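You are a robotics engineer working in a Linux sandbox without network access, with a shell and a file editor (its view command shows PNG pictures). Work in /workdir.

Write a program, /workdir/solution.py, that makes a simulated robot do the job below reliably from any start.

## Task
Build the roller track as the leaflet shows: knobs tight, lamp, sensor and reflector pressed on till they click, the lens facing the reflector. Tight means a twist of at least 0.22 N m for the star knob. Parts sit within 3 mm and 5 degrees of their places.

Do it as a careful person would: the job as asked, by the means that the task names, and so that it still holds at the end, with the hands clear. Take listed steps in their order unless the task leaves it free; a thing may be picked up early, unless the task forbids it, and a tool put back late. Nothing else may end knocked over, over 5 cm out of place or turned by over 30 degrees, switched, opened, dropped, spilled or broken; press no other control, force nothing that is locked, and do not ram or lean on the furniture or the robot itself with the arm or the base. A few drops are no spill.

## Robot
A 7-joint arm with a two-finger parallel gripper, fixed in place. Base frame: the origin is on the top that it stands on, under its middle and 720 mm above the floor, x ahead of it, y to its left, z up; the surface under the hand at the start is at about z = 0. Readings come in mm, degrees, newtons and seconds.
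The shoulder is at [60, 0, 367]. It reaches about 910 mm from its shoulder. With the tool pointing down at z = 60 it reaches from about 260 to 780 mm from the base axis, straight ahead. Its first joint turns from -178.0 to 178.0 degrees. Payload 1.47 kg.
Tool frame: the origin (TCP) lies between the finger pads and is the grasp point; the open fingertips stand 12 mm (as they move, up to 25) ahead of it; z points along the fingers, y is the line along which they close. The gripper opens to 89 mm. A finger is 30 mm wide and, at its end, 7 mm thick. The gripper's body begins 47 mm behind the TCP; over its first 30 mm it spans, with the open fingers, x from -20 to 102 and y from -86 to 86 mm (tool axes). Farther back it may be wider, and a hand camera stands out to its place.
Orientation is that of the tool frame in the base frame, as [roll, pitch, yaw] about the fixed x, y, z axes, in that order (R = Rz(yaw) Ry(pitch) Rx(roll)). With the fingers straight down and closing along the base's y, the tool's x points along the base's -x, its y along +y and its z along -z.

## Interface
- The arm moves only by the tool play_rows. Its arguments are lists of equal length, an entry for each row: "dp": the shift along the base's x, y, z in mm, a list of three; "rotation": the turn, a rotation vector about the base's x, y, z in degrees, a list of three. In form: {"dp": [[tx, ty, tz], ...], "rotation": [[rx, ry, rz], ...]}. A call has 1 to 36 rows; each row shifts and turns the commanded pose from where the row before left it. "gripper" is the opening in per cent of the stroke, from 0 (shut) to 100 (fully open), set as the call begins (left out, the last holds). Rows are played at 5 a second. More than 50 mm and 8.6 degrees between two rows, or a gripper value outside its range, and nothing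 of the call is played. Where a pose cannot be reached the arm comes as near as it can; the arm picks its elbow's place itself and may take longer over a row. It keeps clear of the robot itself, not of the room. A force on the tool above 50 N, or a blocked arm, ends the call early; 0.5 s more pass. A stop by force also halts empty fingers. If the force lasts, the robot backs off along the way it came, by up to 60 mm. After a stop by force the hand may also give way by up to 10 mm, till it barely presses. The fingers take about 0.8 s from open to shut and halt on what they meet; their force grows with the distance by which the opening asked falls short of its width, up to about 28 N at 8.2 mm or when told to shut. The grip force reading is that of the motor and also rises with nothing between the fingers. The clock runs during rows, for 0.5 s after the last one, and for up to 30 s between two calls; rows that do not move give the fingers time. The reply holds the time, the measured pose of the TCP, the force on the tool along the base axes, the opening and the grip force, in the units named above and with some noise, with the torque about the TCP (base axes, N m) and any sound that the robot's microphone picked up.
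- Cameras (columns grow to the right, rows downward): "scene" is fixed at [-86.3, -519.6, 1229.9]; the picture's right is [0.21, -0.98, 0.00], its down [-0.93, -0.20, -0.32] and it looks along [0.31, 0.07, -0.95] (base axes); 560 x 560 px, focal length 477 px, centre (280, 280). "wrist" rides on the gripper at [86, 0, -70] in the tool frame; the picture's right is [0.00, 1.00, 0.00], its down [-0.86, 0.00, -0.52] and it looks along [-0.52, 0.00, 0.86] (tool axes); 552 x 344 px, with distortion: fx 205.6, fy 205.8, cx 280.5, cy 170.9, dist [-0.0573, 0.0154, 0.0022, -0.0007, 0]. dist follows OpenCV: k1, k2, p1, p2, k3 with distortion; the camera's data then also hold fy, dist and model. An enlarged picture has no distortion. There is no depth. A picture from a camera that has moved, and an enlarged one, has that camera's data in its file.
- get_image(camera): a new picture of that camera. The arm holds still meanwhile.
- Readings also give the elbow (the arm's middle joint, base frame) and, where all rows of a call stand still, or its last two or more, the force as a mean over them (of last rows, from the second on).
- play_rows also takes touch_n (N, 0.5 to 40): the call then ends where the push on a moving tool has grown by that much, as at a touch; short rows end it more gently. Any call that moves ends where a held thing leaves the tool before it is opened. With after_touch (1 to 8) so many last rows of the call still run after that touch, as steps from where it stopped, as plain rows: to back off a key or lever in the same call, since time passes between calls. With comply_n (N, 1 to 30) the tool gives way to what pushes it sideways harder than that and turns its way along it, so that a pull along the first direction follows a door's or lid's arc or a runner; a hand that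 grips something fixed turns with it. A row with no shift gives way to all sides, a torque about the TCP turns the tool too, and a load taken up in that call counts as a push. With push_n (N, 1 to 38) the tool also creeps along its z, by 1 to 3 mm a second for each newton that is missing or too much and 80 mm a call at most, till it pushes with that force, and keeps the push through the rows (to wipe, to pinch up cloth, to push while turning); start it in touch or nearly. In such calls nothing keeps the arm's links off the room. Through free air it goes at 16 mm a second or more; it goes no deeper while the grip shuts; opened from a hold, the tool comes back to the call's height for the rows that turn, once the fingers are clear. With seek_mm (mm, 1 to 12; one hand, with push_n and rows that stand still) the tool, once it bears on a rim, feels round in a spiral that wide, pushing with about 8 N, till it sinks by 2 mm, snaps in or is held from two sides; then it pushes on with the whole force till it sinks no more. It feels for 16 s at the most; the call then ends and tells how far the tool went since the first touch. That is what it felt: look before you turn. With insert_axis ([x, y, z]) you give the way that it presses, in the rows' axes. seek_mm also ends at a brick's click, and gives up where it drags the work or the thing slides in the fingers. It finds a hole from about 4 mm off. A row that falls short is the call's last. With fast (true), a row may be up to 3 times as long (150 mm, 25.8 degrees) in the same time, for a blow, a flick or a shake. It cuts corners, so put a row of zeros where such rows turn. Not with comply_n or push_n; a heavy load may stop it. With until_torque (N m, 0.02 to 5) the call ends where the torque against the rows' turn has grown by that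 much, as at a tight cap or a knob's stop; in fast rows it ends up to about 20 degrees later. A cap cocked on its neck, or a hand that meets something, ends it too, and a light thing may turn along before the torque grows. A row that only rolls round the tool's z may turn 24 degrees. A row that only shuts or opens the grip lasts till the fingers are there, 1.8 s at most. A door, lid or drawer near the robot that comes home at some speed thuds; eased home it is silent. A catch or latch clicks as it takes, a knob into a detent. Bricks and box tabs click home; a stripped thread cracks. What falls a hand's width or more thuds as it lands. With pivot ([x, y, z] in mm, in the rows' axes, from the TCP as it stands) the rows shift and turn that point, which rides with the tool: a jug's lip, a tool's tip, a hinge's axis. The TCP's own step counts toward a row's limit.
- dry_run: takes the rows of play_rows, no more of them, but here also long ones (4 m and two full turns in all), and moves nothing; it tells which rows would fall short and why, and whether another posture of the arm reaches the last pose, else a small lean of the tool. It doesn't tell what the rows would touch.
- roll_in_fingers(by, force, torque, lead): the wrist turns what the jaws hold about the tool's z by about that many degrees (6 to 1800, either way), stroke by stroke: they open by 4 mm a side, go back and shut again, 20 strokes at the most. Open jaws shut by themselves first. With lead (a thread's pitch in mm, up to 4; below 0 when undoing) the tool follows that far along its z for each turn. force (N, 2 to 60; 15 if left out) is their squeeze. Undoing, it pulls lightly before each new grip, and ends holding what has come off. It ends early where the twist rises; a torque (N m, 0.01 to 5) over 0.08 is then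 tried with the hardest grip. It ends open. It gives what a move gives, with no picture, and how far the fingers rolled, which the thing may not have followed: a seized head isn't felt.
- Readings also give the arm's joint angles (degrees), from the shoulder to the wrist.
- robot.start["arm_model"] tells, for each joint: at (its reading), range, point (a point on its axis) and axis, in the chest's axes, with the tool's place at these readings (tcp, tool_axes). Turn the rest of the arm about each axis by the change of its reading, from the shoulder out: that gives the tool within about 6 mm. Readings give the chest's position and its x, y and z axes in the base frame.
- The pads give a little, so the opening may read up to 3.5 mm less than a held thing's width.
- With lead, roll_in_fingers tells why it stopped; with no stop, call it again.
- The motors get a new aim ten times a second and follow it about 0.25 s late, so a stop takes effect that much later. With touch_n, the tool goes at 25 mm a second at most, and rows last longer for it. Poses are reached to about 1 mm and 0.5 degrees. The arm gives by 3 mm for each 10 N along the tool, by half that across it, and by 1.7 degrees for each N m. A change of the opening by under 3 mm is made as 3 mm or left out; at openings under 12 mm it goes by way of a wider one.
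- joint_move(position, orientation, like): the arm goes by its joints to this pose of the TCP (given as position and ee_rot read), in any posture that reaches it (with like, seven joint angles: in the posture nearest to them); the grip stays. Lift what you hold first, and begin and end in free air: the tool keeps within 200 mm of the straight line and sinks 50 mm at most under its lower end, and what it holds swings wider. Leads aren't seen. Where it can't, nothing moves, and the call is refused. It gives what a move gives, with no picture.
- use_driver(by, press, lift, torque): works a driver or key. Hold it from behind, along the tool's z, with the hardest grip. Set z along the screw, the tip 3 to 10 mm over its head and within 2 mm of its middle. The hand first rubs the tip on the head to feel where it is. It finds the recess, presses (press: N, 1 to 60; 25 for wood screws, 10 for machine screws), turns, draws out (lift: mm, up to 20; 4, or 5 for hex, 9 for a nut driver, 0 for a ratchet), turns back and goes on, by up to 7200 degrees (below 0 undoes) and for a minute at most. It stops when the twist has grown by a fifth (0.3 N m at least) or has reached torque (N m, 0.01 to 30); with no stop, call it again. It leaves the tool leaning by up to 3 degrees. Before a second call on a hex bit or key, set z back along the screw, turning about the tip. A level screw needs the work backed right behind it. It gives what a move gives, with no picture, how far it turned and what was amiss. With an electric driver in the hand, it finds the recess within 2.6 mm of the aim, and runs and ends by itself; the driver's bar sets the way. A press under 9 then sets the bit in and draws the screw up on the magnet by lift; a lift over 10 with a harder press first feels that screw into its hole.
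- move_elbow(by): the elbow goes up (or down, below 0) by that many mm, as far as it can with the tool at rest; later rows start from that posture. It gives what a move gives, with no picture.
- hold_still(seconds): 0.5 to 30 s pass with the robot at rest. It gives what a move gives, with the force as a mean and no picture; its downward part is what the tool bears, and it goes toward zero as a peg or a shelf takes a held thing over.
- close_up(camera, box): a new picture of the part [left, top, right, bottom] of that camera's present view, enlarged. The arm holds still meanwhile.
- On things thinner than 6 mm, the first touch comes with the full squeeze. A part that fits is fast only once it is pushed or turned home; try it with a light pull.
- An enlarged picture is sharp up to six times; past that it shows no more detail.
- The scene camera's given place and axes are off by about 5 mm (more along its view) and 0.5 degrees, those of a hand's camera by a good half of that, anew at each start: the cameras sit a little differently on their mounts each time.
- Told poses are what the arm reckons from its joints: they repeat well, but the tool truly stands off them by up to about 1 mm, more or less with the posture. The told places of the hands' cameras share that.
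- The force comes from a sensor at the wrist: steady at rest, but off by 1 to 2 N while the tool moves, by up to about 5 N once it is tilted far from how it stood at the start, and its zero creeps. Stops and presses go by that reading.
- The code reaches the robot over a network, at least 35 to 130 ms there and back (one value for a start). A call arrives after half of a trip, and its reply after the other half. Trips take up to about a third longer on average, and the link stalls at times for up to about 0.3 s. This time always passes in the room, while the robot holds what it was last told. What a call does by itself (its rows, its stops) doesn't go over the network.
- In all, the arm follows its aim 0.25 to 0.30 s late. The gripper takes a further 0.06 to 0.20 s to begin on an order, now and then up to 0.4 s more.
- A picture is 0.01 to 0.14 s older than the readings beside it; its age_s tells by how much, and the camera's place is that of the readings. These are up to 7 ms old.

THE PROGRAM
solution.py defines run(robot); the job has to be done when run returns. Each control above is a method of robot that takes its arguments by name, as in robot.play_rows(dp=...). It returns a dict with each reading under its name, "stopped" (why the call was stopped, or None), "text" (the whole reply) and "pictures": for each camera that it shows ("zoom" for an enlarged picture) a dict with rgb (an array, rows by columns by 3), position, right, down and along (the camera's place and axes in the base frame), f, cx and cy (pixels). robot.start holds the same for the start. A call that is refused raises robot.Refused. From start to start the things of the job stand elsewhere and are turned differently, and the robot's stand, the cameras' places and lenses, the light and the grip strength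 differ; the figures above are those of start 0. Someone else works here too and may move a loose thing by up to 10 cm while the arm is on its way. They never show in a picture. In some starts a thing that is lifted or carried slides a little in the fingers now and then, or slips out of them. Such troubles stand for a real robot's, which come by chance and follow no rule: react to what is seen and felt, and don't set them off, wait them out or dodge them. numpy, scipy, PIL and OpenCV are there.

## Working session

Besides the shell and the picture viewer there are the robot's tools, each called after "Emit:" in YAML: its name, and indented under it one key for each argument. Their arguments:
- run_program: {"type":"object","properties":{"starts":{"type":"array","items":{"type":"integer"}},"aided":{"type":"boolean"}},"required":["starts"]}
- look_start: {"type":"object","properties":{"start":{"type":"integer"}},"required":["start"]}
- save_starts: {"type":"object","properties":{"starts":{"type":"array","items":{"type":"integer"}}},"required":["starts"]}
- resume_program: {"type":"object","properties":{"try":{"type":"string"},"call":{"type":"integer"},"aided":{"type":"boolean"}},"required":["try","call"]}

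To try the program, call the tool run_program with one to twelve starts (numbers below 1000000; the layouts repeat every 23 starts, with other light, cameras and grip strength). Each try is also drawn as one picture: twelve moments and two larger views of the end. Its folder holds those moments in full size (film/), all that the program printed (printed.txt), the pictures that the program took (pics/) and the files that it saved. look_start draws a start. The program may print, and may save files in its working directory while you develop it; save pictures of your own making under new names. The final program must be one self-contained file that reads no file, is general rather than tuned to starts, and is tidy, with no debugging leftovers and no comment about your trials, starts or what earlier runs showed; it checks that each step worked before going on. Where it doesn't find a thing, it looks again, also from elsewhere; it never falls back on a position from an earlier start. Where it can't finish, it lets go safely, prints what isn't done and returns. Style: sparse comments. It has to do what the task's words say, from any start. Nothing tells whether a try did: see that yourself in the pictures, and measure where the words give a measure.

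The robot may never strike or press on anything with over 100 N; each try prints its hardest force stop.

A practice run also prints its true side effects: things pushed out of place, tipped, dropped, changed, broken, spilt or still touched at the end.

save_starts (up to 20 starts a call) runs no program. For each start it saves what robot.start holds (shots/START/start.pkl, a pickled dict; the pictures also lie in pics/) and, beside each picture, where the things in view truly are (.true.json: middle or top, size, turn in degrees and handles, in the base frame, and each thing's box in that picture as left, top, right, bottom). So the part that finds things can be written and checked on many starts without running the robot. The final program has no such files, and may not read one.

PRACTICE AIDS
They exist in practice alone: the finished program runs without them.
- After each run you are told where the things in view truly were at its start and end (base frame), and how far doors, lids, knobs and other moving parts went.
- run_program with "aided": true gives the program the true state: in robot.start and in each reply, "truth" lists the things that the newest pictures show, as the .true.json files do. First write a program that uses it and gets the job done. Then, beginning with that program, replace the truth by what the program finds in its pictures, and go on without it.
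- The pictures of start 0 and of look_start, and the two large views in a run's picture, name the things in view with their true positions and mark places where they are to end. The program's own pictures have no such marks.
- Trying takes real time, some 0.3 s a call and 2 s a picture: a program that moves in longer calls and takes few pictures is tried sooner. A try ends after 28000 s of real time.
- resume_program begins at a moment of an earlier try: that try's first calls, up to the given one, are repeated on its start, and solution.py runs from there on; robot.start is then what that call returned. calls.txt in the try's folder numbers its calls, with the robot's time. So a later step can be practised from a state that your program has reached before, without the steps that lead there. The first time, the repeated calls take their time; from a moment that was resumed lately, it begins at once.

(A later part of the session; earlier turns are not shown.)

```bash
cd /workdir && cat src/a_geo.py src/b_shapes.py
```

```text
"""Builds the roller track: finds the parts with the hand camera and fits them in the leaflet's order."""
import collections
import contextlib
import functools
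import itertools

import cv2
import numpy as np
from scipy import ndimage
from scipy.spatial import ConvexHull
from scipy.spatial.transform import Rotation

X, Y, Z = np.eye(3)


# ---------------------------------------------------------------- geometry (mm, degrees)

def turn(axis, degrees):
    x, y, z = axis
    c, s = np.cos(np.radians(degrees)), np.sin(np.radians(degrees))
    k = 1 - c
    return np.array([[c + x * x * k, x * y * k - z * s, x * z * k + y * s],
                     [y * x * k + z * s, c + y * y * k, y * z * k - x * s],
                     [z * x * k - y * s, z * y * k + x * s, c + z * z * k]])


def pose(p=(0, 0, 0), R=None):
    T = np.eye(4)
    T[:3, 3] = p
    if R is not None:
        T[:3, :3] = R
    return T


def flat(x, y, z=0.0, yaw=0.0):
    return pose((x, y, z), turn(Z, yaw))


def twist(v):
    return pose(v[:3], Rotation.from_rotvec(v[3:], degrees=True).as_matrix())


def rotvec(R):
    return Rotation.from_matrix(R[:3, :3]).as_rotvec(degrees=True)


def untwist(T):
    return np.r_[T[:3, 3], rotvec(T)]


def inv(T):
    return pose(-T[:3, :3].T @ T[:3, 3], T[:3, :3].T)


def put(T, points):
    return np.asarray(points, float) @ T[:3, :3].T + T[:3, 3]


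def shifted(T, by):
    return pose(T[:3, 3] + by, T[:3, :3])


def unrolled(T, up):
    """A pose rolled about its x axis till its z axis points up as far as it can."""
    x = T[:3, 0]
    y = unit(np.cross(up, x))
    return pose(T[:3, 3], np.c_[x, y, np.cross(x, y)])


def norm(v):
    return np.sqrt(np.einsum("...i,...i", v, v))


def unit(v):
    v = np.asarray(v, float)
    return v / (norm(v)[..., None] + 1e-12)


def wrap(degrees, period=360):
    return (degrees + period / 2) % period - period / 2


def heading(v):
    return np.degrees(np.arctan2(v[1], v[0]))


def angle(a, b):
    return np.degrees(np.arccos(np.clip(unit(a) @ unit(b), -1, 1)))


def passes(body, eye, rays):
    """Which rays pass through the sphere round a body."""
    to_centre = body.centre - eye
    return (to_centre @ to_centre - body.radius ** 2) * np.einsum("ij,ij->i", rays, rays) < (rays @ to_centre) ** 2


class Solid:
    """A convex piece of a thing, with its colour's name."""

    def __init__(self, points, tone=None, creases=True):
        hull = ConvexHull(points)
        self.tone = tone
        self.vertices = hull.points[hull.vertices]
        self.planes, face = np.unique(np.round(hull.equations, 6), axis=0, return_inverse=True)
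        self.centre = self.vertices.mean(0)
        self.radius = norm(self.vertices - self.centre).max()
        rows = [(*np.delete(hull.simplices[i], k), face[i], face[j])
                for i, near in enumerate(hull.neighbors) for k, j in enumerate(near)
                if j > i and face[i] != face[j]]
        a, b, left, right = np.array(rows).T
        self.ends = np.stack([hull.points[a], hull.points[b]], 1)
        self.sides = np.stack([self.planes[left], self.planes[right]], 1)
        self.sharp = (np.sum(self.sides[:, 0, :3] * self.sides[:, 1, :3], 1) < 0.85) & creases

    def entry(self, eye, rays):
        """The multiple of each ray at which it enters the solid; infinite where it misses."""
        result = np.full(len(rays), np.inf)
        near = passes(self, eye, rays)
        if near.any():
            slope = rays[near] @ self.planes[:, :3].T
            t = -(self.planes[:, :3] @ eye + self.planes[:, 3]) / np.where(slope == 0, 1e-12, slope)
            first = np.where(slope < 0, t, -np.inf).max(1)
            last = np.where(slope >= 0, t, np.inf).min(1)
            result[near] = np.where((first < last) & (last > 0), first, np.inf)
        return result


def corners(x, y, z):
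    return np.array(list(itertools.product(x, y, z)), float)


def box(x, y, z, tone=None, bevel=0.0):
    if not bevel:
        return Solid(corners(x, y, z), tone)
    full = np.array([x, y, z], float)
    inset = full + [bevel, -bevel]
    return Solid(np.vstack([corners(*np.where(np.arange(3)[:, None] == k, full, inset)) for k in range(3)]),
                 tone, creases=False)


def lathe(profile, tone=None, at=(0, 0, 0), axis=2, sides=24, creases=True):
    t = np.arange(sides) * 2 * np.pi / sides
    points = np.vstack([np.c_[r * np.cos(t), r * np.sin(t), np.full(sides, h)] for r, h in profile])
    return Solid(np.roll(points, axis + 1, 1) + at, tone, creases)


class Shape:
    """Solids, and rims of holes as (centre, radius) in faces that look up."""

    def __init__(self, solids, holes=(), contour_only=False):
        self.solids, self.holes, self.contour_only = solids, holes, contour_only
        self.vertices = np.vstack([s.vertices for s in solids])
        self.boxes = np.array([[s.vertices.min(0) for s in solids], [s.vertices.max(0) for s in solids]])
        self.centre = (self.vertices.min(0) + self.vertices.max(0)) / 2
        self.radius = norm(self.vertices - self.centre).max()

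    def entry(self, eye, rays):
        result = np.full(len(rays), np.inf)
        near = passes(self, eye, rays)
        if near.any():
            result[near] = np.min([s.entry(eye, rays[near]) for s in self.solids], 0)
        return result

    def gap(self, points, limit):
        """About how far each point is outside the shape, up to a limit."""
        result, columns = np.full(len(points), float(limit)), points.T.copy()
        low, high = self.boxes[0] - limit, self.boxes[1] + limit
        for k in np.flatnonzero(np.all((low < columns.max(1)) & (high > columns.min(1)), 1)):
            near = np.all((columns > low[k, :, None]) & (columns < high[k, :, None]), 0)
            if near.any():
                planes = self.solids[k].planes
                result[near] = np.minimum(result[near], (planes[:, :3] @ columns[:, near] + planes[:, 3:]).max(0))
        return result

    def outline(self, eye, spacing):
        """Points on the edges seen from eye: place, direction, outward side, length, tone, and whether on the contour."""
        rows = []
        for s in self.solids:
            front = s.sides[..., :3] @ eye + s.sides[..., 3] > 0
            keep = (front[:, 0] != front[:, 1]) | (front.all(1) & s.sharp)
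            rows.append((s.ends[keep], s.sides[keep, :, :3].sum(1), np.tile(s.centre, (keep.sum(), 1)), ~front[keep].all(1),
                         np.full(keep.sum(), s.tone, object)))
        for centre, radius in self.holes:
            t = np.arange(13) * np.pi / 6
            ring = centre + radius * 1.035 * np.c_[np.cos(t), np.sin(t), 0 * t]
            rows.append((np.stack([ring[:-1], ring[1:]], 1), np.tile(Z, (12, 1)), np.tile(centre, (12, 1)), np.zeros(12, bool),
                         np.full(12, None)))
        ends, out, inner, rim, tone = (np.concatenate(c) for c in zip(*rows))
        span = ends[:, 1] - ends[:, 0]
        count = np.maximum(1, np.round(norm(span) / spacing)).astype(int)
        k = np.repeat(np.arange(len(ends)), count)
        share = (np.arange(len(k)) - np.repeat(np.cumsum(count) - count, count) + 0.5) / count[k]
        points = ends[k, 0] + span[k] * share[:, None]
        side = unit(np.cross(span[k], points - eye))
        side *= np.where(np.sum(side * (points - inner[k]), 1) < 0, -1, 1)[:, None]
        rays = points + 0.15 * np.where(rim[k, None], side, unit(out[k])) - eye
        hit = self.entry(eye, rays)
        seen = np.isinf(hit) if self.contour_only else hit > 1 - 0.6 / norm(rays)
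        return tuple(a[seen] for a in (points, unit(span[k]), side, norm(span[k]) / count[k], tone[k], np.isinf(hit)))


def clearance(points, bodies, limit):
    """How far the points keep from the bodies, given as (shape, pose), up to a limit."""
    columns = points.T.copy()
    low, high = columns.min(1), columns.max(1)
    for bulk, T in bodies:
        centre = put(T, bulk.centre)
        if norm(np.maximum(np.maximum(low - centre, centre - high), 0)) < bulk.radius + limit:
            limit = min(limit, bulk.gap((T[:3, :3].T @ (columns - T[:3, 3:])).T, limit).min())
            if limit < -3:
                break
    return limit


def overlap(points, bodies):
    """The share of the points that lie in or on the bodies."""
    return np.any([bulk.gap(put(inv(T), points), 2) < 1.5 for bulk, T in bodies], 0).mean()


def swept(points, direction, distances):
    return (points + np.multiply.outer(distances, direction)[:, None]).reshape(-1, 3)
# ---------------------------------------------------------------- the things and the hand

TOP = 52.0
SLOTS = 52.0 * (np.arange(6) - 2.5)
STUDS = [(u, v) for v in (86, -86) for u in (-90, 90)]
PEG_U, PIN_U, SOCKET_U, SIDE_V = 168.0, 200.0, -170.0, 86.0


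def post(radius, low, high, at=(0, 0, 0), axis=2):
    return lathe([(radius * 1.03, low), (radius * 1.03, high)], at=at, axis=axis, sides=12)


def frame_shapes():
    """The frame as seen and as bumped into: x runs toward the end stop, y toward the lamp's side."""
    seen = [box((186, 214), (-58, 58), (22, TOP), "blue"), box((-188, -168), (-58, 58), (12, 32), "blue")]
    bulk = list(seen)
    for s in (1, -1):
        wall, flange = sorted((s * 58, s * 70.3)), sorted((s * 70.3, s * 104))
        seen += [box((-190, 214), flange, (TOP - 4, TOP), "blue"), box((-190, 214), wall, (0, TOP - 12), "blue")]
        for a, b in zip([-190, *(SLOTS + 4.7)], [*(SLOTS - 4.7), 214]):
            ridge = (a + 3 * (a > -190), b - 3 * (b < 214))
            seen.append(Solid(np.vstack([corners((a, b), wall, (TOP - 12, TOP - 3)), corners(ridge, wall, [TOP])]), "blue"))
        peg = np.vstack([corners((-5, 5), (-5, 5), (0, 12)), corners((-3.3, 3.3), (-3.3, 3.3), [15])])
        seen += [Solid(peg + [PEG_U, s * SIDE_V, TOP]),
                 lathe([(4, 0), (4, 22), (2.2, 26)], at=(PIN_U, s * 32, TOP), sides=16)]
        bulk += [box((-190, 214), wall, (0, TOP)), box((-190, 214), flange, (TOP - 4, TOP)),
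                 box((-190, 214), sorted((s * 70, s * 97)), (0, 4)),
                 post(7, 0, 15, (PEG_U, s * SIDE_V, TOP)), post(4, 0, 26, (PIN_U, s * 32, TOP))]
    seen += [lathe([(3, 0), (3, 14.5), (2, 16)], at=(u, v, TOP), sides=16) for u, v in STUDS]
    seen.append(lathe([(8, 0), (8, 9), (6, 12)], at=(SOCKET_U, SIDE_V, TOP), creases=False))
    bulk += [post(3, 0, 16, (u, v, TOP)) for u, v in STUDS] + [post(8, 0, 12, (SOCKET_U, SIDE_V, TOP))]
    return Shape(seen), Shape(bulk)


def roller_shape(tone):
    caps = [lathe([(12, end * 54.9), (12, end * 55.6)], "cap", axis=0) for end in (1, -1) if tone == "steel"]
    return Shape([lathe([(13.3, -54.9), (15, -53.3), (15, 53.3), (13.3, 54.9)], tone, axis=0, sides=32, creases=False),
                  lathe([(3.2, -67), (4, -66.2), (4, 66.2), (3.2, 67)], "steel", axis=0, sides=16, creases=False), *caps])


def knob_shape():
    solids = [lathe([(8, 0), (8, 22)], "black", creases=False)]
    for lobe in range(6):
        t = np.radians(np.linspace(-30, 30, 7) + 60 * lobe)
        r = 14.8 + 1.95 * np.cos(6 * t)
        rings = [np.c_[np.r_[0, (r - b) * np.cos(t)], np.r_[0, (r - b) * np.sin(t)], np.full(8, h)]
                 for b, h in ((0.7, 22), (0, 23), (0, 33.5), (1.1, 35))]
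        solids.append(Solid(np.vstack(rings), "black", creases=False))
    return Shape(solids, contour_only=True)


def lamp_shape():
    t = np.radians(np.linspace(0, 84, 7))
    dome = [(15.6, 16.4), *zip(15.6 * np.cos(t), 37 + 15.7 * np.sin(t))]
    return Shape([lathe([(16.2, 0), (16.2, 16.4)], "black", creases=False), lathe(dome, "orange", creases=False)])


FRAME, FRAME_BULK = frame_shapes()
FRAME_SPACE = Shape([box((-165, 183), (-55, 55), (0, TOP)), box((-190, 214), (-104, 104), (TOP, 200))])
ROLLER_BULK = Shape([post(15, -55, 55, axis=0), post(4, -67, 67, axis=0)])
SHAPES = {
    "steel roller": roller_shape("steel"),
    "brake roller": roller_shape("black"),
    "guide rail": Shape([box((-145, 145), (-18, 22), (0, 3), "yellow"), box((-145, 145), (-22, -18), (0, 22), "yellow")],
                        [(np.array([u, 6, 3]), 4) for u in (-90, 90)]),
    "star knob": knob_shape(),
    "end stop": Shape([box((-49.9, 49.9), (-11.9, 11.9), (0, 45), "red")], [(np.array([u, 0, 45]), 4.85) for u in (-32, 32)]),
    "reflector": Shape([box((-11, 11), (-12.5, 12.5), (0, 17), "white"), box((-11, 11), (-12.5, 12.5), (17, 21.5), "white", 1),
                        box((-15, 15), (-4.5, 4.5), (21.5, 54), "white", 1), box((-12, 12), (3, 5.3), (26, 51), "red")]),
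    "light sensor": Shape([box((-11, 11), (-11, 11), (0, 17), "green"), box((-11, 11), (-11, 11), (17, 50), "green", 1.4),
                           lathe([(7.5, 11), (7.5, 18.6), (6.5, 19.6)], "black", (0, 0, 38), 1, creases=False),
                           lathe([(4, -11), (4, -16)], "steel", (0, 0, 29), 1, 16, creases=False)]),
    "signal lamp": lamp_shape(),
}
BULKS = {
    "steel roller": ROLLER_BULK,
    "brake roller": ROLLER_BULK,
    "guide rail": SHAPES["guide rail"],
    "star knob": Shape([post(8, 0, 22), post(16.5, 22, 35)]),
    "end stop": SHAPES["end stop"],
    "reflector": Shape([box((-11, 11), (-12.5, 12.5), (0, 21.5)), box((-15, 15), (-4.5, 5.3), (21.5, 54))]),
    "light sensor": Shape([box((-11, 11), (-11, 11), (0, 50)), box((-8, 8), (-16, 21), (25, 46))]),
    "signal lamp": Shape([post(16, 0, 16), post(15.5, 16, 52)]),
}

LEAFLET = Shape([Solid([(x, y, z) for x in (-210, 210) for y, z in ((0, 0), (135, 265), (138, 264), (4, 0))], "white")])
LEAFLET_BULK = Shape([Solid([(x, y, z) for x in (-215, 215) for y, z in ((-4, 0), (131, 268), (140, 268), (197, 0))])])
WALL = Shape([box((-1100, 1100), (195, 250), (0, 1200))])
TRAY = Shape([box((-134, 134), (-95, 95), (0, 6), "wood")])
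TRAY_BULK = Shape(TRAY.solids + [box((x - 5, x + 5), (y - 19, y + 19), (6, 13))
                                 for x in (-120, -36, 36, 120) for y in (-62, 0, 62)])
STAND = Shape([box((-140, 140), (-128, 224), (68, 100)), post(118, 0, 68, (0, 40, 0)), post(62, 100, 440, (60, 0, 0)),
               post(40, 100, 1200, (-105, 165, 0))])
STROKE = 89
CAMERA = (86, 0, -70)


def tip_depth(width):
    """How far the fingertips stand ahead of the TCP at an opening."""
    return np.sqrt(55 ** 2 - (width / 2 - 9) ** 2) - 30


def finger_solids(width, grow=0.0):
    h, tip, solids = width / 2, tip_depth(width), []
    for s in (1, -1):
        for half, outline in ((15, [(0, 0), (7, 0), (7, -17), (0, -17)]),
                              (15, [(0, -17), (11, -17), (11, -39), (0, -39)]),
                              (17, [(0, -39), (15, -39), (29, -57), (32, -70), (0, -70)]),
                              (8, [(20, -57), (30, -57), (42, -74), (42, -88), (20, -100)])):
            solids.append(Solid([(x, s * (h + y + (grow if y else -grow)), tip + z + grow * (z > -50))
                                 for x in (-half - grow, half + grow) for y, z in outline]))
    return solids


PALM = Solid(np.vstack([corners((-23, 23), (-51, 51), [-47]), corners((-37, 37), (-50, 50), (-110, -150))]))
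HAND_SOLIDS = [PALM, box((-58, -30), (-19, 19), (-122, -68)), box((70, 108), (-18, 18), (-100, -57)),
               Solid(np.vstack([corners([30], (-8, 8), (-122, -102)), corners([80], (-8, 8), (-98, -78))])),
               post(45, -250, -150)]


@functools.lru_cache(maxsize=None)
def finger_shape(width):
    return Shape(finger_solids(width, 1.2) + [PALM])


def skin(solids, spacing):
    """Points on the solids' corners and edges, and across their larger faces."""
    points = []
    for s in solids:
        pairs = [(a, b) for a, b in itertools.combinations(s.vertices, 2)
                 if np.abs(s.planes[:, :3] @ (a + b) / 2 + s.planes[:, 3]).min() < 1e-3]
        points += [np.linspace(a, b, int(norm(b - a) / spacing) + 2) for a, b in pairs]
    points = np.vstack(points)
    return points[np.unique(np.round(points / (0.6 * spacing)), axis=0, return_index=True)[1]]


@functools.lru_cache(maxsize=None)
def hand_points(width, fine=True):
    solids = finger_solids(width)
    tips, rest = solids[0::4] + solids[1::4], solids[2::4] + solids[3::4] + HAND_SOLIDS
    return np.vstack([skin(tips, 5 if fine else 14), skin(rest, 14 if fine else 28)])


@functools.lru_cache(maxsize=None)
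def part_points(kind):
    return skin(BULKS[kind].solids, 10)
```

```bash
cd /workdir && cat src/e_arm.py src/z_dbg.py
```

```text
# ---------------------------------------------------------------- the arm

DOWN = np.diag([1.0, -1.0, -1.0])
STILL = [0.0, 0.0, 0.0]


class Kinematics:
    """The arm's joints, with the elbow kept upright."""

    def __init__(self, start):
        model = start["arm_model"]
        chest = pose(start["chest position"], np.array(start["chest axes"]).T)
        self.at = np.array(model["at"])
        self.points = put(chest, model["point"])
        self.axes = unit(np.array(model["axis"]) @ chest[:3, :3].T)
        self.tool = chest @ pose(model["tcp"], np.array(model["tool_axes"]).T)
        self.limits = np.array(model["range"]) + np.outer([5, 5, 5, 4, 20, 5, 12], [1, -1])
        self.limits[3, 0] = 24
        self.shoulder = self.points[1]

    def forward(self, q):
        R, t, points, axes = np.eye(3), np.zeros(3), np.empty((7, 3)), np.empty((7, 3))
        for k in range(7):
            points[k], axes[k] = R @ self.points[k] + t, R @ self.axes[k]
            R = R @ turn(self.axes[k], q[k] - self.at[k])
            t = points[k] - R @ self.points[k]
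        return pose(t, R) @ self.tool, points, axes

    def may_reach(self, T):
        wrist = T[:3, 3] - 247 * T[:3, 2] - self.shoulder
        return norm(wrist - 76 * unit(wrist - (wrist @ T[:3, 2]) * T[:3, 2])) < 655

    def solve(self, T, seed=None):
        """The joint angles for a pose, or None."""
        if seed is None:
            wrist = T[:3, 3] - 247 * T[:3, 2] - self.shoulder
            bend = np.degrees(np.arccos(np.clip((norm(wrist) - 76) / 660, 0.2, 0.97)))
            lift = 85 - bend - np.degrees(np.arcsin(unit(wrist)[2]))
            spin = wrap(heading(wrist) - heading(T[:3, 0]))
            q = np.array([heading(wrist), lift, 0, 2 * bend + 10, 0, max(170 - lift - 2 * bend, 25), spin])
        else:
            q = np.array(seed, float)
        for _ in range(25):
            now, points, axes = self.forward(q)
            R = T[:3, :3] @ now[:3, :3].T
            error = np.r_[(T[:3, 3] - now[:3, 3]) / 300, (R - R.T)[[2, 0, 1], [1, 2, 0]] / 2]
            if np.abs(error).max() < 1e-3:
                if seed is None:
                    q[6] = wrap(q[6])
                return q if np.all((q > self.limits[:, 0]) & (q < self.limits[:, 1])) and np.trace(R) > 2 else None
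            J = np.r_[np.cross(axes, now[:3, 3] - points).T / 300, axes.T]
            J[:, 2] *= 0.15
            step = J.T @ np.linalg.solve(J @ J.T + 1e-4 * np.eye(6), error)
            step[2] *= 0.15
            q += np.degrees(step) * min(1, 0.4 / np.abs(step).max())
        return None

    def polar(self, T, roll):
        """Bearing, radius, height, lean (two angles) and the spin nearest to the last joint's angle."""
        p = T[:3, 3] - self.shoulder * [1, 1, 0]
        R = turn(Z, -heading(p)) @ T[:3, :3]
        lean = unit(np.cross(-Z, R[:, 2])) * angle(-Z, R[:, 2])
        spin = -heading(Rotation.from_rotvec(-lean, degrees=True).apply(R[:, 0]))
        return np.array([heading(p), norm(p[:2]), p[2], lean[0], lean[1], roll + wrap(spin - roll)])

    def from_polar(self, bearing, radius, height, lean_x, lean_y, spin):
        lean = Rotation.from_rotvec([lean_x, lean_y, 0], degrees=True).as_matrix()
        return flat(*self.shoulder[:2], 0, bearing) @ pose((radius, 0, height), lean @ turn(Z, -spin) @ DOWN)

    def perch(self, bearing, spin):
        """A pose high over the table, with the upper arm about upright."""
        return self.from_polar(bearing, 430, 380, 0, 0, spin)


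def between(A, B, share):
    R = Rotation.from_rotvec(rotvec(B @ inv(A)) * share, degrees=True).as_matrix()
    return pose(A[:3, 3] + share * (B[:3, 3] - A[:3, 3]), R @ A[:3, :3])


def row_count(A, B, step):
    return max(norm(B[:3, 3] - A[:3, 3]) / step, norm(rotvec(B @ inv(A))) / 8.0)


class Arm:
    def __init__(self, robot):
        self.robot = robot
        self.state = robot.start
        self.kin = Kinematics(robot.start)
        self.mount = np.eye(4)
        self.table = np.zeros(3)
        self.camera = View(robot.start["pictures"]["wrist"])
        self.camera_place = inv(self.T) @ self.camera.told
        self.sounds = []

    @property
    def T(self):
        return pose(self.state["position"], Rotation.from_euler("xyz", self.state["ee_rot"], degrees=True).as_matrix())

    @property
    def joints(self):
        return np.array(self.state["joint angles"])

    @property
    def is_wound(self):
        return abs(self.joints[2]) > 55 or abs(self.joints[4]) > 115

    @property
    def width(self):
        return self.state["grip_width"]

    @property
    def twist(self):
        """The clockwise twist that the hand gives."""
        return self.state["torque"][2]

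    @property
    def force(self):
        return np.array(self.state.get("mean force", self.state["contact_force"]), float)

    def call(self, name, **arguments):
        self.state = getattr(self.robot, name)(**arguments)
        self.sounds += [str(self.state["heard"])] if "heard" in self.state else []
        trace(self, name, arguments)
        return self.state["stopped"]

    def rows(self, shifts, turns=None, opening=None, **options):
        """Plays rows, in as many calls as they need; gives the reason of a stop."""
        shifts = np.array(shifts, float).reshape(-1, 3)
        turns = np.zeros_like(shifts) if turns is None else np.array(turns, float)
        if opening is not None:
            options["gripper"] = float(np.clip(100 * opening / STROKE, 0, 100))
        for k in np.array_split(np.arange(len(shifts)), (len(shifts) + 35) // 36):
            if self.call("play_rows", dp=shifts[k].tolist(), rotation=turns[k].tolist(), **options):
                break
        return self.state["stopped"]

    def steps(self, path, step, start=None):
        """Rows along the poses, starting and ending gently."""
        path = [self.T if start is None else start, *path]
        marks = np.cumsum([0] + [row_count(a, b, step) + 1e-6 for a, b in zip(path, path[1:])])
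        count = int(np.ceil(marks[-1]))
        pace = np.ones(count) if count < 3 else np.r_[0.4, np.ones(count), 0.4]
        poses = [path[0]]
        for mark in np.cumsum(pace) / pace.sum() * marks[-1]:
            k = min(np.searchsorted(marks, mark), len(path) - 1)
            poses.append(between(path[k - 1], path[k], (mark - marks[k - 1]) / (marks[k] - marks[k - 1])))
        return ([b[:3, 3] - a[:3, 3] for a, b in zip(poses, poses[1:])],
                [rotvec(b @ inv(a)) for a, b in zip(poses, poses[1:])])

    def follow(self, path, step=40, **options):
        return self.rows(*self.steps(path, step), **options)

    def push(self, force, rows=6, **options):
        return self.rows([STILL] * rows, push_n=force, insert_axis=[0, 0, -1], **options)

    def swivel(self, point, degrees, step, sink=0.0, **options):
        """Turns the tool clockwise about the vertical through a point."""
        count = int(abs(degrees) / step - 0.01) + 1
        poses = [flat(*point[:2], -sink * k, -degrees * k) @ flat(*-point[:2]) @ self.T for k in np.linspace(0, 1, count + 1)]
        return self.rows(np.diff([T[:3, 3] for T in poses], axis=0), [-Z * degrees / count] * count, **options)

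    def grip(self, opening):
        self.rows([STILL], opening=opening)

    def wait(self, seconds=0.5):
        self.call("hold_still", seconds=seconds)

    def reposture(self, T):
        """Swings the joints to the plain posture for a pose, in stages if it won't go at once."""
        for stages in (1, 2, 4):
            with contextlib.suppress(self.robot.Refused):
                for q in np.linspace(self.joints, self.kin.solve(T), stages + 1)[1:]:
                    stage = self.kin.forward(q)[0]
                    self.call("joint_move", position=stage[:3, 3].tolist(), like=q.tolist(),
                              orientation=Rotation.from_matrix(stage[:3, :3]).as_euler("xyz", degrees=True).tolist())
                return

    def picture(self, box):
        picture = self.robot.close_up(camera="wrist", box=[int(b) for b in box])["pictures"]["zoom"]
        view = View(picture, self.mount, self.T, round(self.width))
        view.table = self.table
        record(picture, self)
        return view

    def look(self, points):
        """An enlarged picture that takes in the points, as far as the camera sees them."""
        self.camera.told = self.T @ self.camera_place
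        size = self.camera.size
        pixels = np.clip(self.camera.project(points), 0, size)
        low, high = pixels.min(0), pixels.max(0)
        half = np.minimum(np.maximum((high - low) / 2 + 8, 30), (170, 130))
        half = np.minimum(np.maximum(half, half[::-1] * 0.7), size / 2)
        middle = np.clip((low + high) / 2, half, size - half)
        return self.picture([*(middle - half), *(middle + half)])
import pickle, time
SHOTS = []
JOB = []
SHORT = False
LOG = None
def log(*a):
    global LOG
    if LOG is None: LOG = open('log.txt', 'w')
    print(*a, file=LOG, flush=True)
def record(picture, arm):
    p = dict(picture); p['tool'] = arm.T; p['width'] = round(arm.width); p['mount'] = arm.mount.copy(); p['table'] = arm.table.copy(); p['t'] = arm.state['t']; p['truth'] = getattr(arm.robot, 'truth', None); p['held'] = JOB and JOB[0].held and (JOB[0].held.kind, JOB[0].in_hand)
    log(f'    # picture {len(SHOTS)}')
    SHOTS.append(p)
def trace(arm, name, a):
    r = arm.state
    o = {k: (round(v, 1) if isinstance(v, float) else v) for k, v in a.items() if k not in ('dp', 'rotation', 'like', 'position', 'orientation')}
    d = np.round(np.sum(a['dp'], 0), 1).tolist() if 'dp' in a else ''
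    extra = {k: v for k, v in r.items() if k not in ('stopped', 'text', 't', 'position', 'ee_rot', 'contact_force', 'torque', 'grip_width', 'gripper_force', 'joint angles', 'elbow', "joints allow a turn about the tool's z of", 'chest position', 'chest axes', 'truth', 'pictures', 'mean force', 'stops so far')}
    log(f"    . {r['t']} {name[:5]} {d} {o} p{r['position']} r{r['ee_rot']} F{r.get('mean force', r['contact_force'])} T{r['torque']} w{r['grip_width']}/{r['gripper_force']} q{np.round(r['joint angles']).astype(int).tolist()} {r['stopped'] or ''} {extra or ''}".replace(', ', ' '))
def dump():
    pickle.dump([p | dict(rgb=cv2.imencode('.webp', p['rgb'], [cv2.IMWRITE_WEBP_QUALITY, 101])[1]) for p in SHOTS], open('shots.pkl', 'wb'))
SHOWN = []
def show(v, items, blockers=()):
    im = v.rgb.copy()
    for shape, T in items:
        eye = put(inv(T), v.eye); P, _, _, _, _, con = shape.outline(eye, 6 * norm(eye - shape.centre) / v.f); P = put(T, P)
        ok = ~v.hidden(P, blockers) & v.shows(P)
        for (a, b), c in zip(v.project(P[ok]), con[ok]):
            cv2.circle(im, (int(a * 16), int(b * 16)), 14, (0, 255, 0) if c else (255, 0, 255), -1, cv2.LINE_AA, 4)
    cv2.imwrite(f'fit{len(SHOTS) - 1:03d}.jpg', im[..., ::-1])
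class Counted:
    truth = None
    def __init__(self, robot, n=0): self.r, self.n, self.start, self.Refused = robot, n, robot.start, robot.Refused
    def __getattr__(self, name):
        def f(**a):
            self.n += 1
            if self.n > 2200: raise RuntimeError('too many calls')
            r = getattr(self.r, name)(**a); self.truth = r.get('truth')
            return r
        return f
def checkpoint(job, k):
    w = job.world; views, clear = w.ground.chart.views, w.ground.chart.clear; w.ground.chart.views = w.ground.chart.clear = []
    d = dict(k=k, calls=job.arm.robot.n, frame=w.frame, ground=w.ground.__dict__ | dict(chart=w.ground.chart.__dict__), fixtures=[(b is LEAFLET_BULK, T) for b, T in w.fixtures[1:] if b is not WALL],
             things=[(t.kind, t.T, t.fitted) for t in w.things], mount=job.arm.mount, table=job.arm.table, start=job.arm.robot.start,
             steps=[w.things.index(s.thing) if s.thing else None for s in job.steps])
    pickle.dump(d, open(f'state{k:02d}.pkl', 'wb')); log(f'STEP {k} {job.steps[k].kind if k < 16 else "end"} calls {job.arm.robot.n} t {job.arm.state["t"]}')
    w.ground.chart.views, w.ground.chart.clear = views, clear
def restore(robot, path):
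    d = pickle.load(open(path, 'rb')); r = Counted(robot, d['calls']); r.start = d['start']; job = Job(r)
    job.arm.mount[:] = d['mount']; job.arm.table[:] = d['table']; job.arm.wait()
    job.world = world_from(d, job.kin)
    for s, k in zip(job.steps, d['steps']): s.thing = None if k is None else job.world.things[k]
    return job
def world_from(d, kin=None):
    g = Ground.__new__(Ground); g.__dict__ = dict(d['ground']); g.chart = Chart.__new__(Chart); g.chart.__dict__ = d['ground']['chart']
    w = World(kin or Kinematics(d['start']), d['frame'], g, [(LEAFLET_BULK if l else TRAY_BULK, T) for l, T in d['fixtures']] + [(WALL, T) for l, T in d['fixtures'][:1] if l])
    for kind, T, fitted in d['things']:
        w.things.append(Thing(kind, T)); w.things[-1].fitted = fitted
    return w
RESUME = None
INJECT = {}
_move = Job.move
_rng = np.random.default_rng()
def _inject(self, path, step, **o):
    if self.held and step == 32 and len(path) > 2 and INJECT.get(self.held.kind, 0) > 0 and _rng.random() < INJECT[self.held.kind]:
        INJECT[self.held.kind] -= 1 if INJECT[self.held.kind] >= 1 else 0.2
        k = _rng.integers(1, len(path)); log('INJECT', self.held.kind, k, len(path))
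        _move(self, path[:k], step)
        self.arm.follow(path[k:k + 4], step, opening=self.arm.width + 14)
        self.arm.grip(0)
        self.check_grip()
    _move(self, path, step, **o)
Job.move = _inject
def run(robot):
    import traceback
    job = restore(robot, RESUME) if RESUME else Job(Counted(robot))
    JOB.append(job)
    try:
        job.build()
    except Exception as e:
        log(traceback.format_exc()); print('FAILED', repr(e)[:200], sum(bool(s.thing) for s in job.steps))
    try: job.finish()
    except Exception: log(traceback.format_exc())
    dump()
```

```bash
cd /workdir && cat src/f_plan.py
```

```text
# ---------------------------------------------------------------- planning

BACK_OFF = 75.0
REGRIP, DRAG, RIGHTING = 6.0, 7.0, 25.0  # the costs of setting a part down anew, of dragging it, and of each turn toward upright
STEEPEST = 58.0


class Hold:
    """Where the pads take a part: a point, the line across (or the axis of a round piece), the width there,
    and how far the fingertips pass that point. A hold with a max_tilt is good for fitting the part."""

    def __init__(self, centre, line, width, bites, cost=0.0, max_tilt=-1, round_=False):
        self.centre, self.line, self.width = np.array(centre, float), line, width
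        self.bites, self.cost, self.max_tilt, self.round = bites, cost, max_tilt, round_


ROLLER_HOLDS = [Hold((x, 0, 0), X, 30, (11, 8, 5.5), abs(x) / 10, 30 if abs(x) < 30 else -1, True)
                for x in (0, 15, -15, 32, -32, 47, -47)]
HOLDS = {
    "steel roller": ROLLER_HOLDS,
    "brake roller": ROLLER_HOLDS,
    "guide rail": [Hold((x, -20, 14), Y, 4, (5, 2, -1), abs(x) / 12, -1 if x else 0) for x in (0, 25, -25, 50, -50)]
    + [Hold((x, 12, 1.5), Z, 3, (8, 4), abs(x) / 12) for x in (0, 40, -40)],
    "star knob": [Hold((0, 0, 28), Z, 30, (6, 3, 0.5), 0, 24, True), Hold((0, 0, 24), Z, 30, (12, 6), 0.5, round_=True),
                  Hold((0, 0, 9), Z, 16, (6, 3), round_=True)],
    "end stop": [Hold((x, 0, 30), Y, 24, (16, 10, 4, 0), abs(x) / 10, -1 if x else 0) for x in (0, 20, -20, 42, -42)]
    + [Hold((x, 0, 22.5), Z, 45, (8, 4), 1) for x in (15, -15)],
    "reflector": [Hold((0, 0.1, 41), Y, 9, (15, 11, 7, 3), 0, 0), Hold((0, 0, 36), X, 30, (12, 7, 3), 1),
                  Hold((0, 0, 40), Z, 26, (12, 7), 2.5, round_=True)],
    "light sensor": [Hold((0, 0, 38), X, 22, (18, 13, 8, 3), 0, 0), Hold((0, 1.8, 33), Y, 35, (12, 7, 3), 1),
                     Hold((0, 0, 36), Z, 30, (12, 7), 2.5, round_=True)],
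    "signal lamp": [Hold((0, 0, 28), Z, 30, (10, 7, 4), 0, 0, True)],
}
SYMMETRY = {"steel roller": 180, "brake roller": 180, "end stop": 180, "star knob": 15, "signal lamp": 15}


def crowding(gap):
    return 8 / gap - 1 if gap > 0.7 else np.inf


def strain(q):
    """The cost of a posture with the wrist nearly straight, where the arm winds itself up, or with the elbow shut."""
    return 2 * ramp(q[5], 22, -8) + ramp(q[3], 171, 177) + max(0, abs(q[6]) - 130) / 30


def tool_poses(kind, in_hand, place):
    """The tool's poses that put a held part at a place."""
    in_hand = unrolled(in_hand, -Z) if "roller" in kind else in_hand
    return [place @ flat(0, 0, 0, yaw) @ inv(in_hand) for yaw in range(0, 360, SYMMETRY.get(kind, 360))]


class Grasp:
    """The tool's pose and opening for taking a part, and the rest on which the part can then be set down."""

    def __init__(self, T, hold, opening, in_hand, direct, rest, lift, cost):
        self.T, self.hold, self.opening, self.in_hand = T, hold, opening, in_hand
        self.direct, self.rest, self.lift, self.cost = direct, rest, lift, cost

    @property
    def above(self):
        return shifted(self.T, -BACK_OFF * self.T[:3, 2])


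class World:
    """What is known of the table, and which moves it allows."""

    def __init__(self, kin, frame, ground, fixtures):
        self.kin, self.frame, self.ground = kin, frame, ground
        self.fixtures = [(STAND, np.eye(4))] + fixtures
        self.things = []

    @property
    def middle(self):
        return put(self.frame, (40, 0, 0))

    def bodies(self, *without):
        return [(FRAME_BULK, self.frame), *self.fixtures] + [(t.bulk, t.T) for t in self.things if t not in without]

    def loose(self, kind=None):
        return [t for t in self.things if not t.fitted and kind in (None, t.kind)]

    def in_frame(self, thing):
        return clearance(thing.points, [(FRAME_SPACE, self.frame)], 1) < 0

    def missing(self, kind):
        return KINDS[kind].count - sum(t.kind == kind for t in self.things)

    def masks(self):
        return [body for body in self.fixtures if body[0] is not TRAY_BULK]

    def lookalikes(self, kind, *without):
        """The pieces of known things that have a kind's colours."""
        tones = KINDS[kind].tones.replace("white", "steel").split()
        return [(s, t.T) for t in self.things if t not in without for s in t.shape.solids if s.tone.replace("white", "steel") in tones]

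    def search(self, views, kind, centre, half, count, *without):
        """Where parts of a kind may lie, best first. Known things are blanked out, unless that leaves nothing clear."""
        found, alike = [], self.lookalikes(kind, *without)
        for masks in [alike, []] if alike else [[]]:
            chart = Chart(views, centre, half, 3 if half < 250 else 4, self.masks() + masks)
            found += search(chart, kind, self.bodies(*without), count, self.ground.holds(chart.xy))
            if any(t.score > KINDS[kind].clear for t in found):
                break
        return sorted(found, key=lambda t: -t.score)

    def intrusion(self, points):
        """How deep the points reach into things that have no name."""
        return max(0.0, (self.ground.chart.at(self.ground.clutter, points) - points[:, 2]).max())

    def posture(self, T, seed=None):
        q = self.kin.solve(T, seed) if self.kin.may_reach(T) else None
        if q is None:
            return None
        forearm = np.linspace(*self.kin.forward(q)[1][[3, 5]], 8)
        return q if clearance(forearm, self.fixtures[1:], 70) > 65 else None

    def elbow_room(self, T):
        return clearance(T[None, :3, 3], [body for body in self.fixtures if body[0] is WALL], 300)

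    def reaches(self, *poses):
        return all(self.posture(T) is not None for T in poses)

    def is_free(self, T, opening=STROKE):
        return self.reaches(T) and clearance(put(T, hand_points(opening, False)), self.bodies(), 20) >= 20

    def viewpoints(self, point):
        """Tool poses and openings with which the camera sees a point from three sides."""
        offset = point - self.kin.shoulder
        for spins in ((-115, -70, -160), (0, 35, -35), (115, 70, 160)):
            for side, spin, lean, distance in itertools.product((0, 20, -20), spins, (0, 18, -18, 34, 48), (140, 200)):
                T = self.kin.from_polar(heading(offset), norm(offset[:2]), point[2], side, -lean, spin) @ pose((25, 0, -distance))
                in_sight = clearance(np.linspace(put(T, CAMERA), point, 20)[:-3], self.masks(), 8) >= 8
                if opening := in_sight and next((w for w in (STROKE, 20) if self.is_free(T, w)), None):
                    yield T, opening
                    break

    def stances(self, thing):
        """Rows of (cost, hold, tool axes, lean, slide along the pads, whether good for fitting, rest), cheapest first."""
        rows, axes, level = [], thing.T[:3, :3], thing.rest[1]
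        slides = (0, 4, -4, 8, -8, 12, -12) if level else [0] if thing.is_long else (0, 7, -7)
        for hold in HOLDS[thing.kind]:
            line, leans = axes @ hold.line, range(-36, 37, 6)
            if hold.round and abs(line[2]) > 0.7:
                across = [(axes @ turn(Z, a) @ Y, 0.06 * abs(wrap(a, 60)) * (thing.kind == "star knob")) for a in range(0, 360, 15)]
                leans = range(-18, 19, 6)
            elif hold.round:
                across = [(s * turn(line, a) @ unit(np.cross(line, Z)), abs(a) / 12) for a in range(-32, 33, 8) for s in (1, -1)]
                leans = [0]
            else:
                across = [(line, 0), (-line, 0)] * int(abs(line[2]) < 0.7)
            for (y, cost), tilt in itertools.product(across, range(-180, 180, 6)):
                z = unit(np.cross(y, np.cross(y, axes @ (Z + 0.001 * X))))
                R = np.c_[np.cross(y, z), y, z] @ turn(Y, tilt)
                slant = angle(R[:, 2], -Z + y[2] * y)
                if slant > STEEPEST:
                    continue
                rests = [rest for rest in KINDS[thing.kind].rests if angle(R[:, 2] @ axes, rest[0]) < STEEPEST]
                rest = min(rests + [(-axes[2], level + 0.01)], key=lambda rest: rest[1])
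                cost += hold.cost + slant / 10 + RIGHTING * rest[1] + 4 * abs(y @ axes @ rest[0]) * (level > 0)
                for lean, slide in itertools.product(leans, slides):
                    fits = abs(tilt) <= hold.max_tilt and not slide
                    extra = abs(lean) / 5 + (lean / 12) ** 2 + abs(slide) / 4 + REGRIP * (not fits)
                    rows.append((cost + extra, hold, R, lean, slide, fits, rest))
        return sorted(rows, key=lambda row: row[0])

    def grasp(self, thing, target=None, ignore=(), near=None, worst=30.0):
        """The best way to take a thing; direct if it can be fitted at the target in that grip."""
        bodies = [b for b in self.bodies(thing, *ignore) if norm(put(b[1], b[0].centre) - thing.centre) < b[0].radius + 380]
        best, seats = None, {}
        worst += RIGHTING * thing.rest[1]
        for cost, hold, R, lean, slide, fits, rest in self.stances(thing):
            if cost >= worst:
                break
            square, hand = pose(put(thing.T, hold.centre), R), hand_points(round(hold.width))
            if near is not None:
                cost += min(angle(R[:, 0], near[:3, 0]) / 100, 0.8)
            for bite in hold.bites:
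                offset = pose((slide, 0, bite - tip_depth(hold.width)))
                T, in_hand = square @ pose(R=turn(X, lean)) @ offset, inv(square @ offset) @ thing.T
                total = cost + (hold.bites[0] - bite) / 4 + 5 * sum(row_count(T, failed, 10) < 1.5 for failed in thing.failed)
                if total >= worst or not self.kin.may_reach(T):
                    continue
                shut = put(T, hand)
                if shut[:, 2].min() < 1.9 or total + crowding(clearance(shut[::5], bodies, 8)) >= worst:
                    continue
                drop = max(0, 1.9 - put(tool_poses(thing.kind, in_hand, resting(thing.kind, rest[0]))[0], hand)[:, 2].min())
                if drop > 6 or clearance(hand_points(round(hold.width) + 9), [(thing.shape, in_hand)], 2) < 1.4:
                    continue
                total += drop / 2
                direct = fits and target is not None
                if direct:
                    key = id(hold), bite, *(in_hand[:3, :3] @ hold.line if hold.round else in_hand.ravel()).round(2)
                    if key not in seats:
                        seats[key] = self.seating(thing, in_hand, hold.width, target)[0]
                    direct, total = seats[key] < REGRIP, total + min(seats[key], REGRIP)
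                fit_cost, opening = self.entry(thing, T, hold.width, bodies, worst - total) if total < worst else (0, None)
                if opening is None:
                    continue
                q = self.posture(T)
                if q is None or self.posture(shifted(T, -BACK_OFF * T[:3, 2]), q) is None:
                    break
                lift_cost, lift = self.exit(thing, T, shut, q, bodies)
                total += fit_cost + lift_cost + strain(q) + min(self.intrusion(shut), 80) / 10
                if total < worst:
                    worst, best = total, Grasp(T, hold, opening, in_hand, direct, rest, lift, total)
        return best

    def entry(self, thing, T, width, bodies, worst):
        """The cost and the opening with which the fingers get down round a thing."""
        best = worst, None
        shut = clearance(put(T, hand_points(round(width))), bodies, 8)
        for spare in (22, 32, 14, 9) if crowding(shut) < worst else ():
            opening = round(width + spare)
            points = swept(put(T, hand_points(opening)), -T[:3, 2], [0, 7, 16, 30, 50, BACK_OFF])
            own = clearance(points[points[:, 2] < 120], [(thing.bulk, thing.T)], 8)
            cost = 0.5 * crowding(own + 1) + (spare != 22) * 0.1
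            if cost < best[0]:
                cost += crowding(clearance(points, bodies, shut))
                best = min(best, (cost, opening), key=lambda pair: pair[0])
        return best

    def exit(self, thing, T, hand, q, bodies):
        """The cost and the two shifts of the lift: where something is close over or beside the part, it first moves aside."""
        points, best = np.vstack([hand[::2], thing.points]), (np.inf, None)
        needed = clearance(points, bodies, 2) - 1
        for aside in [9 * Z] + [9 * Z + turn(Z, yaw) @ X * distance for distance in (4, 10, 18, 32) for yaw in range(0, 360, 45)]:
            cost = norm(aside[:2]) / 16
            if cost < best[0] - 0.3 and clearance(swept(points, aside, (0.25, 0.5, 0.75, 1)), bodies, 2) >= needed:
                gap = clearance(swept(points + aside, Z, np.arange(3, 58, 3)), bodies, 7)
                cost += crowding(gap + 1) if gap > 0 else 7 - 6 * gap if gap > -1.8 else np.inf
                top = aside + (BACK_OFF - 9) * Z
                if cost < best[0] and (raised := self.posture(shifted(T, top), q)) is not None:
                    best = min(best, (cost + 3 * ramp(raised[3], 171, 177), (aside, top)), key=lambda pair: pair[0])
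        return best

    def fingertips(self, thing):
        """The tool's poses with the shut fingertips on top of a thing, the most upright first."""
        bodies, hand, body, poses = self.bodies(thing), hand_points(0), thing.points, []
        offsets = np.outer((0, 25, -25, 50, -50), X) if thing.is_long else np.outer((0, 17, -17), Z)
        if thing.kind == "guide rail" and thing.is_upright:
            offsets = [(0, 12, 0), (0, 18, 0), (50, 14, 0), (-50, 14, 0)]
        leans = [(0, 0), *itertools.product((15, 30, 42), range(0, 360, 45))]
        for (lean, swing), offset, yaw in itertools.product(leans, offsets, (90, 270, 0, 180)):
            spot = put(thing.T, thing.shape.centre + offset)
            spot[2] = body[norm((body - spot)[:, :2]) < 14, 2].max(initial=3)
            R = turn(turn(Z, swing) @ X, lean) @ turn(Z, heading(thing.T[:3, 0]) + yaw) @ DOWN
            T = pose(spot, R) @ pose((0, 0, -tip_depth(0)))
            T = shifted(T, Z * (spot[2] - put(T, hand)[:, 2].min()))
            if clearance(swept(put(T, hand), Z, range(0, 51, 10)), bodies, 4) > 3 and self.reaches(T, shifted(T, 50 * Z)):
                poses.append(T)
                if len(poses) > 15:
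                    break
        return poses

    def drag(self, thing, target, worst):
        """The tool's pose and the shift that best drag a thing to where it is easier to grip, or None.
        Rubber clings and small things topple or roll, so for them that is a last resort."""
        bodies, body, best = self.bodies(thing), thing.points, None
        price = DRAG * (1 + (thing.kind == "brake roller") + 2 * (not thing.is_long)) + 4 * thing.drags
        if body[:, 2].min() > 9 or worst < price + 1:
            return None
        needed, starts = clearance(body, bodies, 1) - 2, self.fingertips(thing)
        along, square = heading(thing.T[:3, 0]), heading(self.frame[:3, 0])
        for yaw in [along, along + 180, *(square + np.arange(0, 360, 30))]:
            if thing.is_long and thing.kind != "guide rail" and abs(wrap(yaw - along, 180)) > 3:
                continue
            for shift in np.outer((25, 45, 70, 100), turn(Z, yaw) @ X):
                cost, moved = price + norm(shift) / 40, Thing(thing.kind, shifted(thing.T, shift))
                if cost >= worst or clearance(swept(body, shift, np.linspace(0.1, 1, 16)), bodies, 1) < needed:
                    break
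                T = next((T for T in starts if self.reaches(shifted(T, shift), shifted(T, shift + 50 * Z))
                          and clearance(swept(put(T, hand_points(0)), shift, np.linspace(0, 1, 8)), bodies, 4) > 3), None)
                if T is None or not self.ground.holds(moved.points).all():
                    break
                if grasp := self.grasp(moved, target, [thing], worst=min(worst - cost, 18)):
                    worst, best = cost + max(grasp.cost - RIGHTING * thing.rest[1], 0) - 0.3, (T, shift)
        return best

    def obstacle(self, thing, target, worst):
        """The loose neighbour whose removal would make a thing much easier to take, or None."""
        body = thing.points
        gaps = {other: clearance(body, [(other.bulk, other.T)], 70) for other in self.loose() if other is not thing}
        for other in sorted(gaps, key=gaps.get)[:3] if worst > 20 else ():
            if gaps[other] < 70 and self.grasp(thing, target, [other], worst=min(worst - 14, 12)) and self.grasp(other, worst=14):
                return other
        return None

    def seat_cost(self, thing, T, width):
        """How hard it is for the hand to come down to a pose and let go there, and the last joint's angle."""
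        q = self.posture(T)
        above = None if q is None else self.posture(shifted(T, 45 * Z), q)
        if above is None:
            return np.inf, 0
        points = swept(put(T, hand_points(round(width) + 10)), Z, [0, 12, 30])
        cramped = ramp(np.minimum(above - self.kin.limits[:, 0], self.kin.limits[:, 1] - above)[:6].min(), 3, 0)
        return crowding(1 + clearance(points, self.bodies(thing), 7)) / 3 + 1.5 * cramped, q[6]

    def seating(self, thing, in_hand, width, target, near=None):
        """The cost and the tool's pose for fitting a held part at the target; the cost is infinite if it can't be."""
        if thing.kind == "star knob":
            T, span = self.stroke(thing, in_hand, target)
            return (240 / span - 1) / 2 if span else np.inf, T
        rows = []
        for T in tool_poses(thing.kind, in_hand, target):
            cost, roll = self.seat_cost(thing, T, width)
            rows.append((cost + max(0, abs(roll) - 110) / 30 + (0 if near is None else abs(roll - near) / 150), T))
        return min(rows, key=lambda row: row[0])

    def stroke(self, knob, in_hand, target):
        """The tool's pose at which the longest clockwise stroke on a knob begins, and that stroke's angle."""
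        poses = tool_poses(knob.kind, in_hand, target)[::-1]
        step = 360 // len(poses)
        free = [self.seat_cost(knob, T, 34)[0] < 2 for T in poses] * 2
        runs = [(free[k:k + len(poses)] + [False]).index(False) - 1 for k in range(len(poses))]
        first = int(np.argmax(runs))
        span = int(np.clip(runs[first] * step // 60 * 60, 0, 240))
        return poses[(first + (runs[first] - span // step) // 2) % len(poses)], span

    def parking(self, thing, in_hand, grasp):
        """The tool's pose that sets a held part down on the bare table, where it is easy to take, and the part's; or None."""
        chart, bodies = self.ground.chart, self.bodies(thing)
        free = (self.ground.clutter == 0) & (self.ground.top > 0) & ~chart.covered(bodies, [2, 15, 30, TOP - 2, 80], 4)
        free &= ~chart.covered([(FRAME_SPACE, self.frame)], [TOP + 2], 4)
        room = cv2.distanceTransform(free.astype("u1"), cv2.DIST_L2, 3) * chart.cell
        spots = chart.xy[::2, ::2][room[::2, ::2] > 30]
        outward, is_lying = spots - self.kin.shoulder[:2], grasp.rest[1] > 0
        handy = ((norm(spots - thing.centre[:2]) + norm(spots - self.frame[:2, 3])) / 300
                 + np.clip(np.abs(norm(outward) - 470 - 30 * is_lying) - 130 + 90 * is_lying, 0, None) / 15)
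        rest = resting(thing.kind, grasp.rest[0])
        half = np.abs(put(rest, thing.shape.vertices)[:, :2]).max(0)
        spine = np.outer(np.linspace(-1, 1, 9), half - half.min())
        rows = []
        for yaw in range(0, 360, 15):
            least = chart.at(room, spots[:, None] + spine @ turn(Z, yaw)[:2, :2].T).min(1) - half.min()
            cost = handy + np.clip(60 - least, 0, None) / 8 + 4 * np.clip(unit(outward) @ turn(Z, yaw)[:2] @ rest[:3, 2], 0, 1)
            rows += [(cost[k], flat(*spots[k], 0, yaw) @ rest) for k in np.argsort(cost)[:900:10] if least[k] > 12]
        best, awkward = (np.inf, None), list(thing.bad_places)
        for cost, place in sorted(rows, key=lambda row: row[0]):
            if cost >= best[0] or len(awkward) > 40:
                break
            if any(norm((place - other)[:3, 3]) < 50 and norm(rotvec(place @ inv(other))) < 25 for other in awkward):
                continue
            T = tool_poses(thing.kind, in_hand, place)[0]
            q = self.posture(T)
            if q is None or self.posture(shifted(T, BACK_OFF * Z), q) is None or self.posture(T @ pose((0, 0, -BACK_OFF)), q) is None:
                continue
            hand = put(T, hand_points(round(grasp.hold.width) + 20, False))
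            points = np.vstack([swept(hand, Z, [0, 30, BACK_OFF]), swept(hand, -T[:3, 2], [30, BACK_OFF])])
            cost += 3 * crowding(clearance(points, bodies, 20) / 2.5) + abs(q[6]) / 150 + 3 * strain(q) + self.intrusion(hand) / 10
            if cost < best[0] - 0.2:
                if self.grasp(Thing(thing.kind, place), ignore=[thing], worst=5 - 5 * is_lying) is None:
                    awkward.append(place)
                    cost += 20
                best = min(best, (cost, (T, place)), key=lambda row: row[0])
        return best[1]

    def route(self, start, roll, goal, load, bodies):
        """The lowest clear path round the shoulder between two poses, for the load's points (tool frame), or None."""
        q = self.kin.solve(goal)
        if q is None:
            return None
        a, b = self.kin.polar(start, roll), self.kin.polar(goal, q[6])

        def margin(poses):
            points = np.vstack([put(T, load) for T in poses])
            return min(clearance(points, bodies, 16), points[:, 2].min(), 16 - self.intrusion(points) / 4)

        needed = min(margin([start]), margin([goal])) - 1.5
        for height, bulge in [(0, 0)] + list(itertools.product((120, 150, 190, 240, 300, 350, 410), (0, 1))):
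            knots = [a, a.copy(), (a + b) / 2, b.copy(), b]
            for knot in knots[1:4]:
                knot[2] = max(knot[2], height)
            if bulge:
                knots[2][[1, 3, 4]] = 420, 0, 0
            line = [a]
            for u, v in zip(knots, knots[1:]):
                count = np.abs((v - u) * [np.radians(max(u[1], v[1])), 1, 1, 3, 3, 2.5]).max() / 24
                line += list(np.linspace(u, v, int(np.ceil(count)) + 1)[1:])
            poses = [self.kin.from_polar(*x) for x in line[1:]] or [goal]
            if margin(poses) < needed:
                continue
            seed = q
            for T in poses[:0:-2]:
                seed = self.posture(T, seed * [1, 1, 0, 1, 1, 1, 1])
                if seed is None and (seed := self.posture(T)) is None:
                    break
            else:
                return poses
        return None
```

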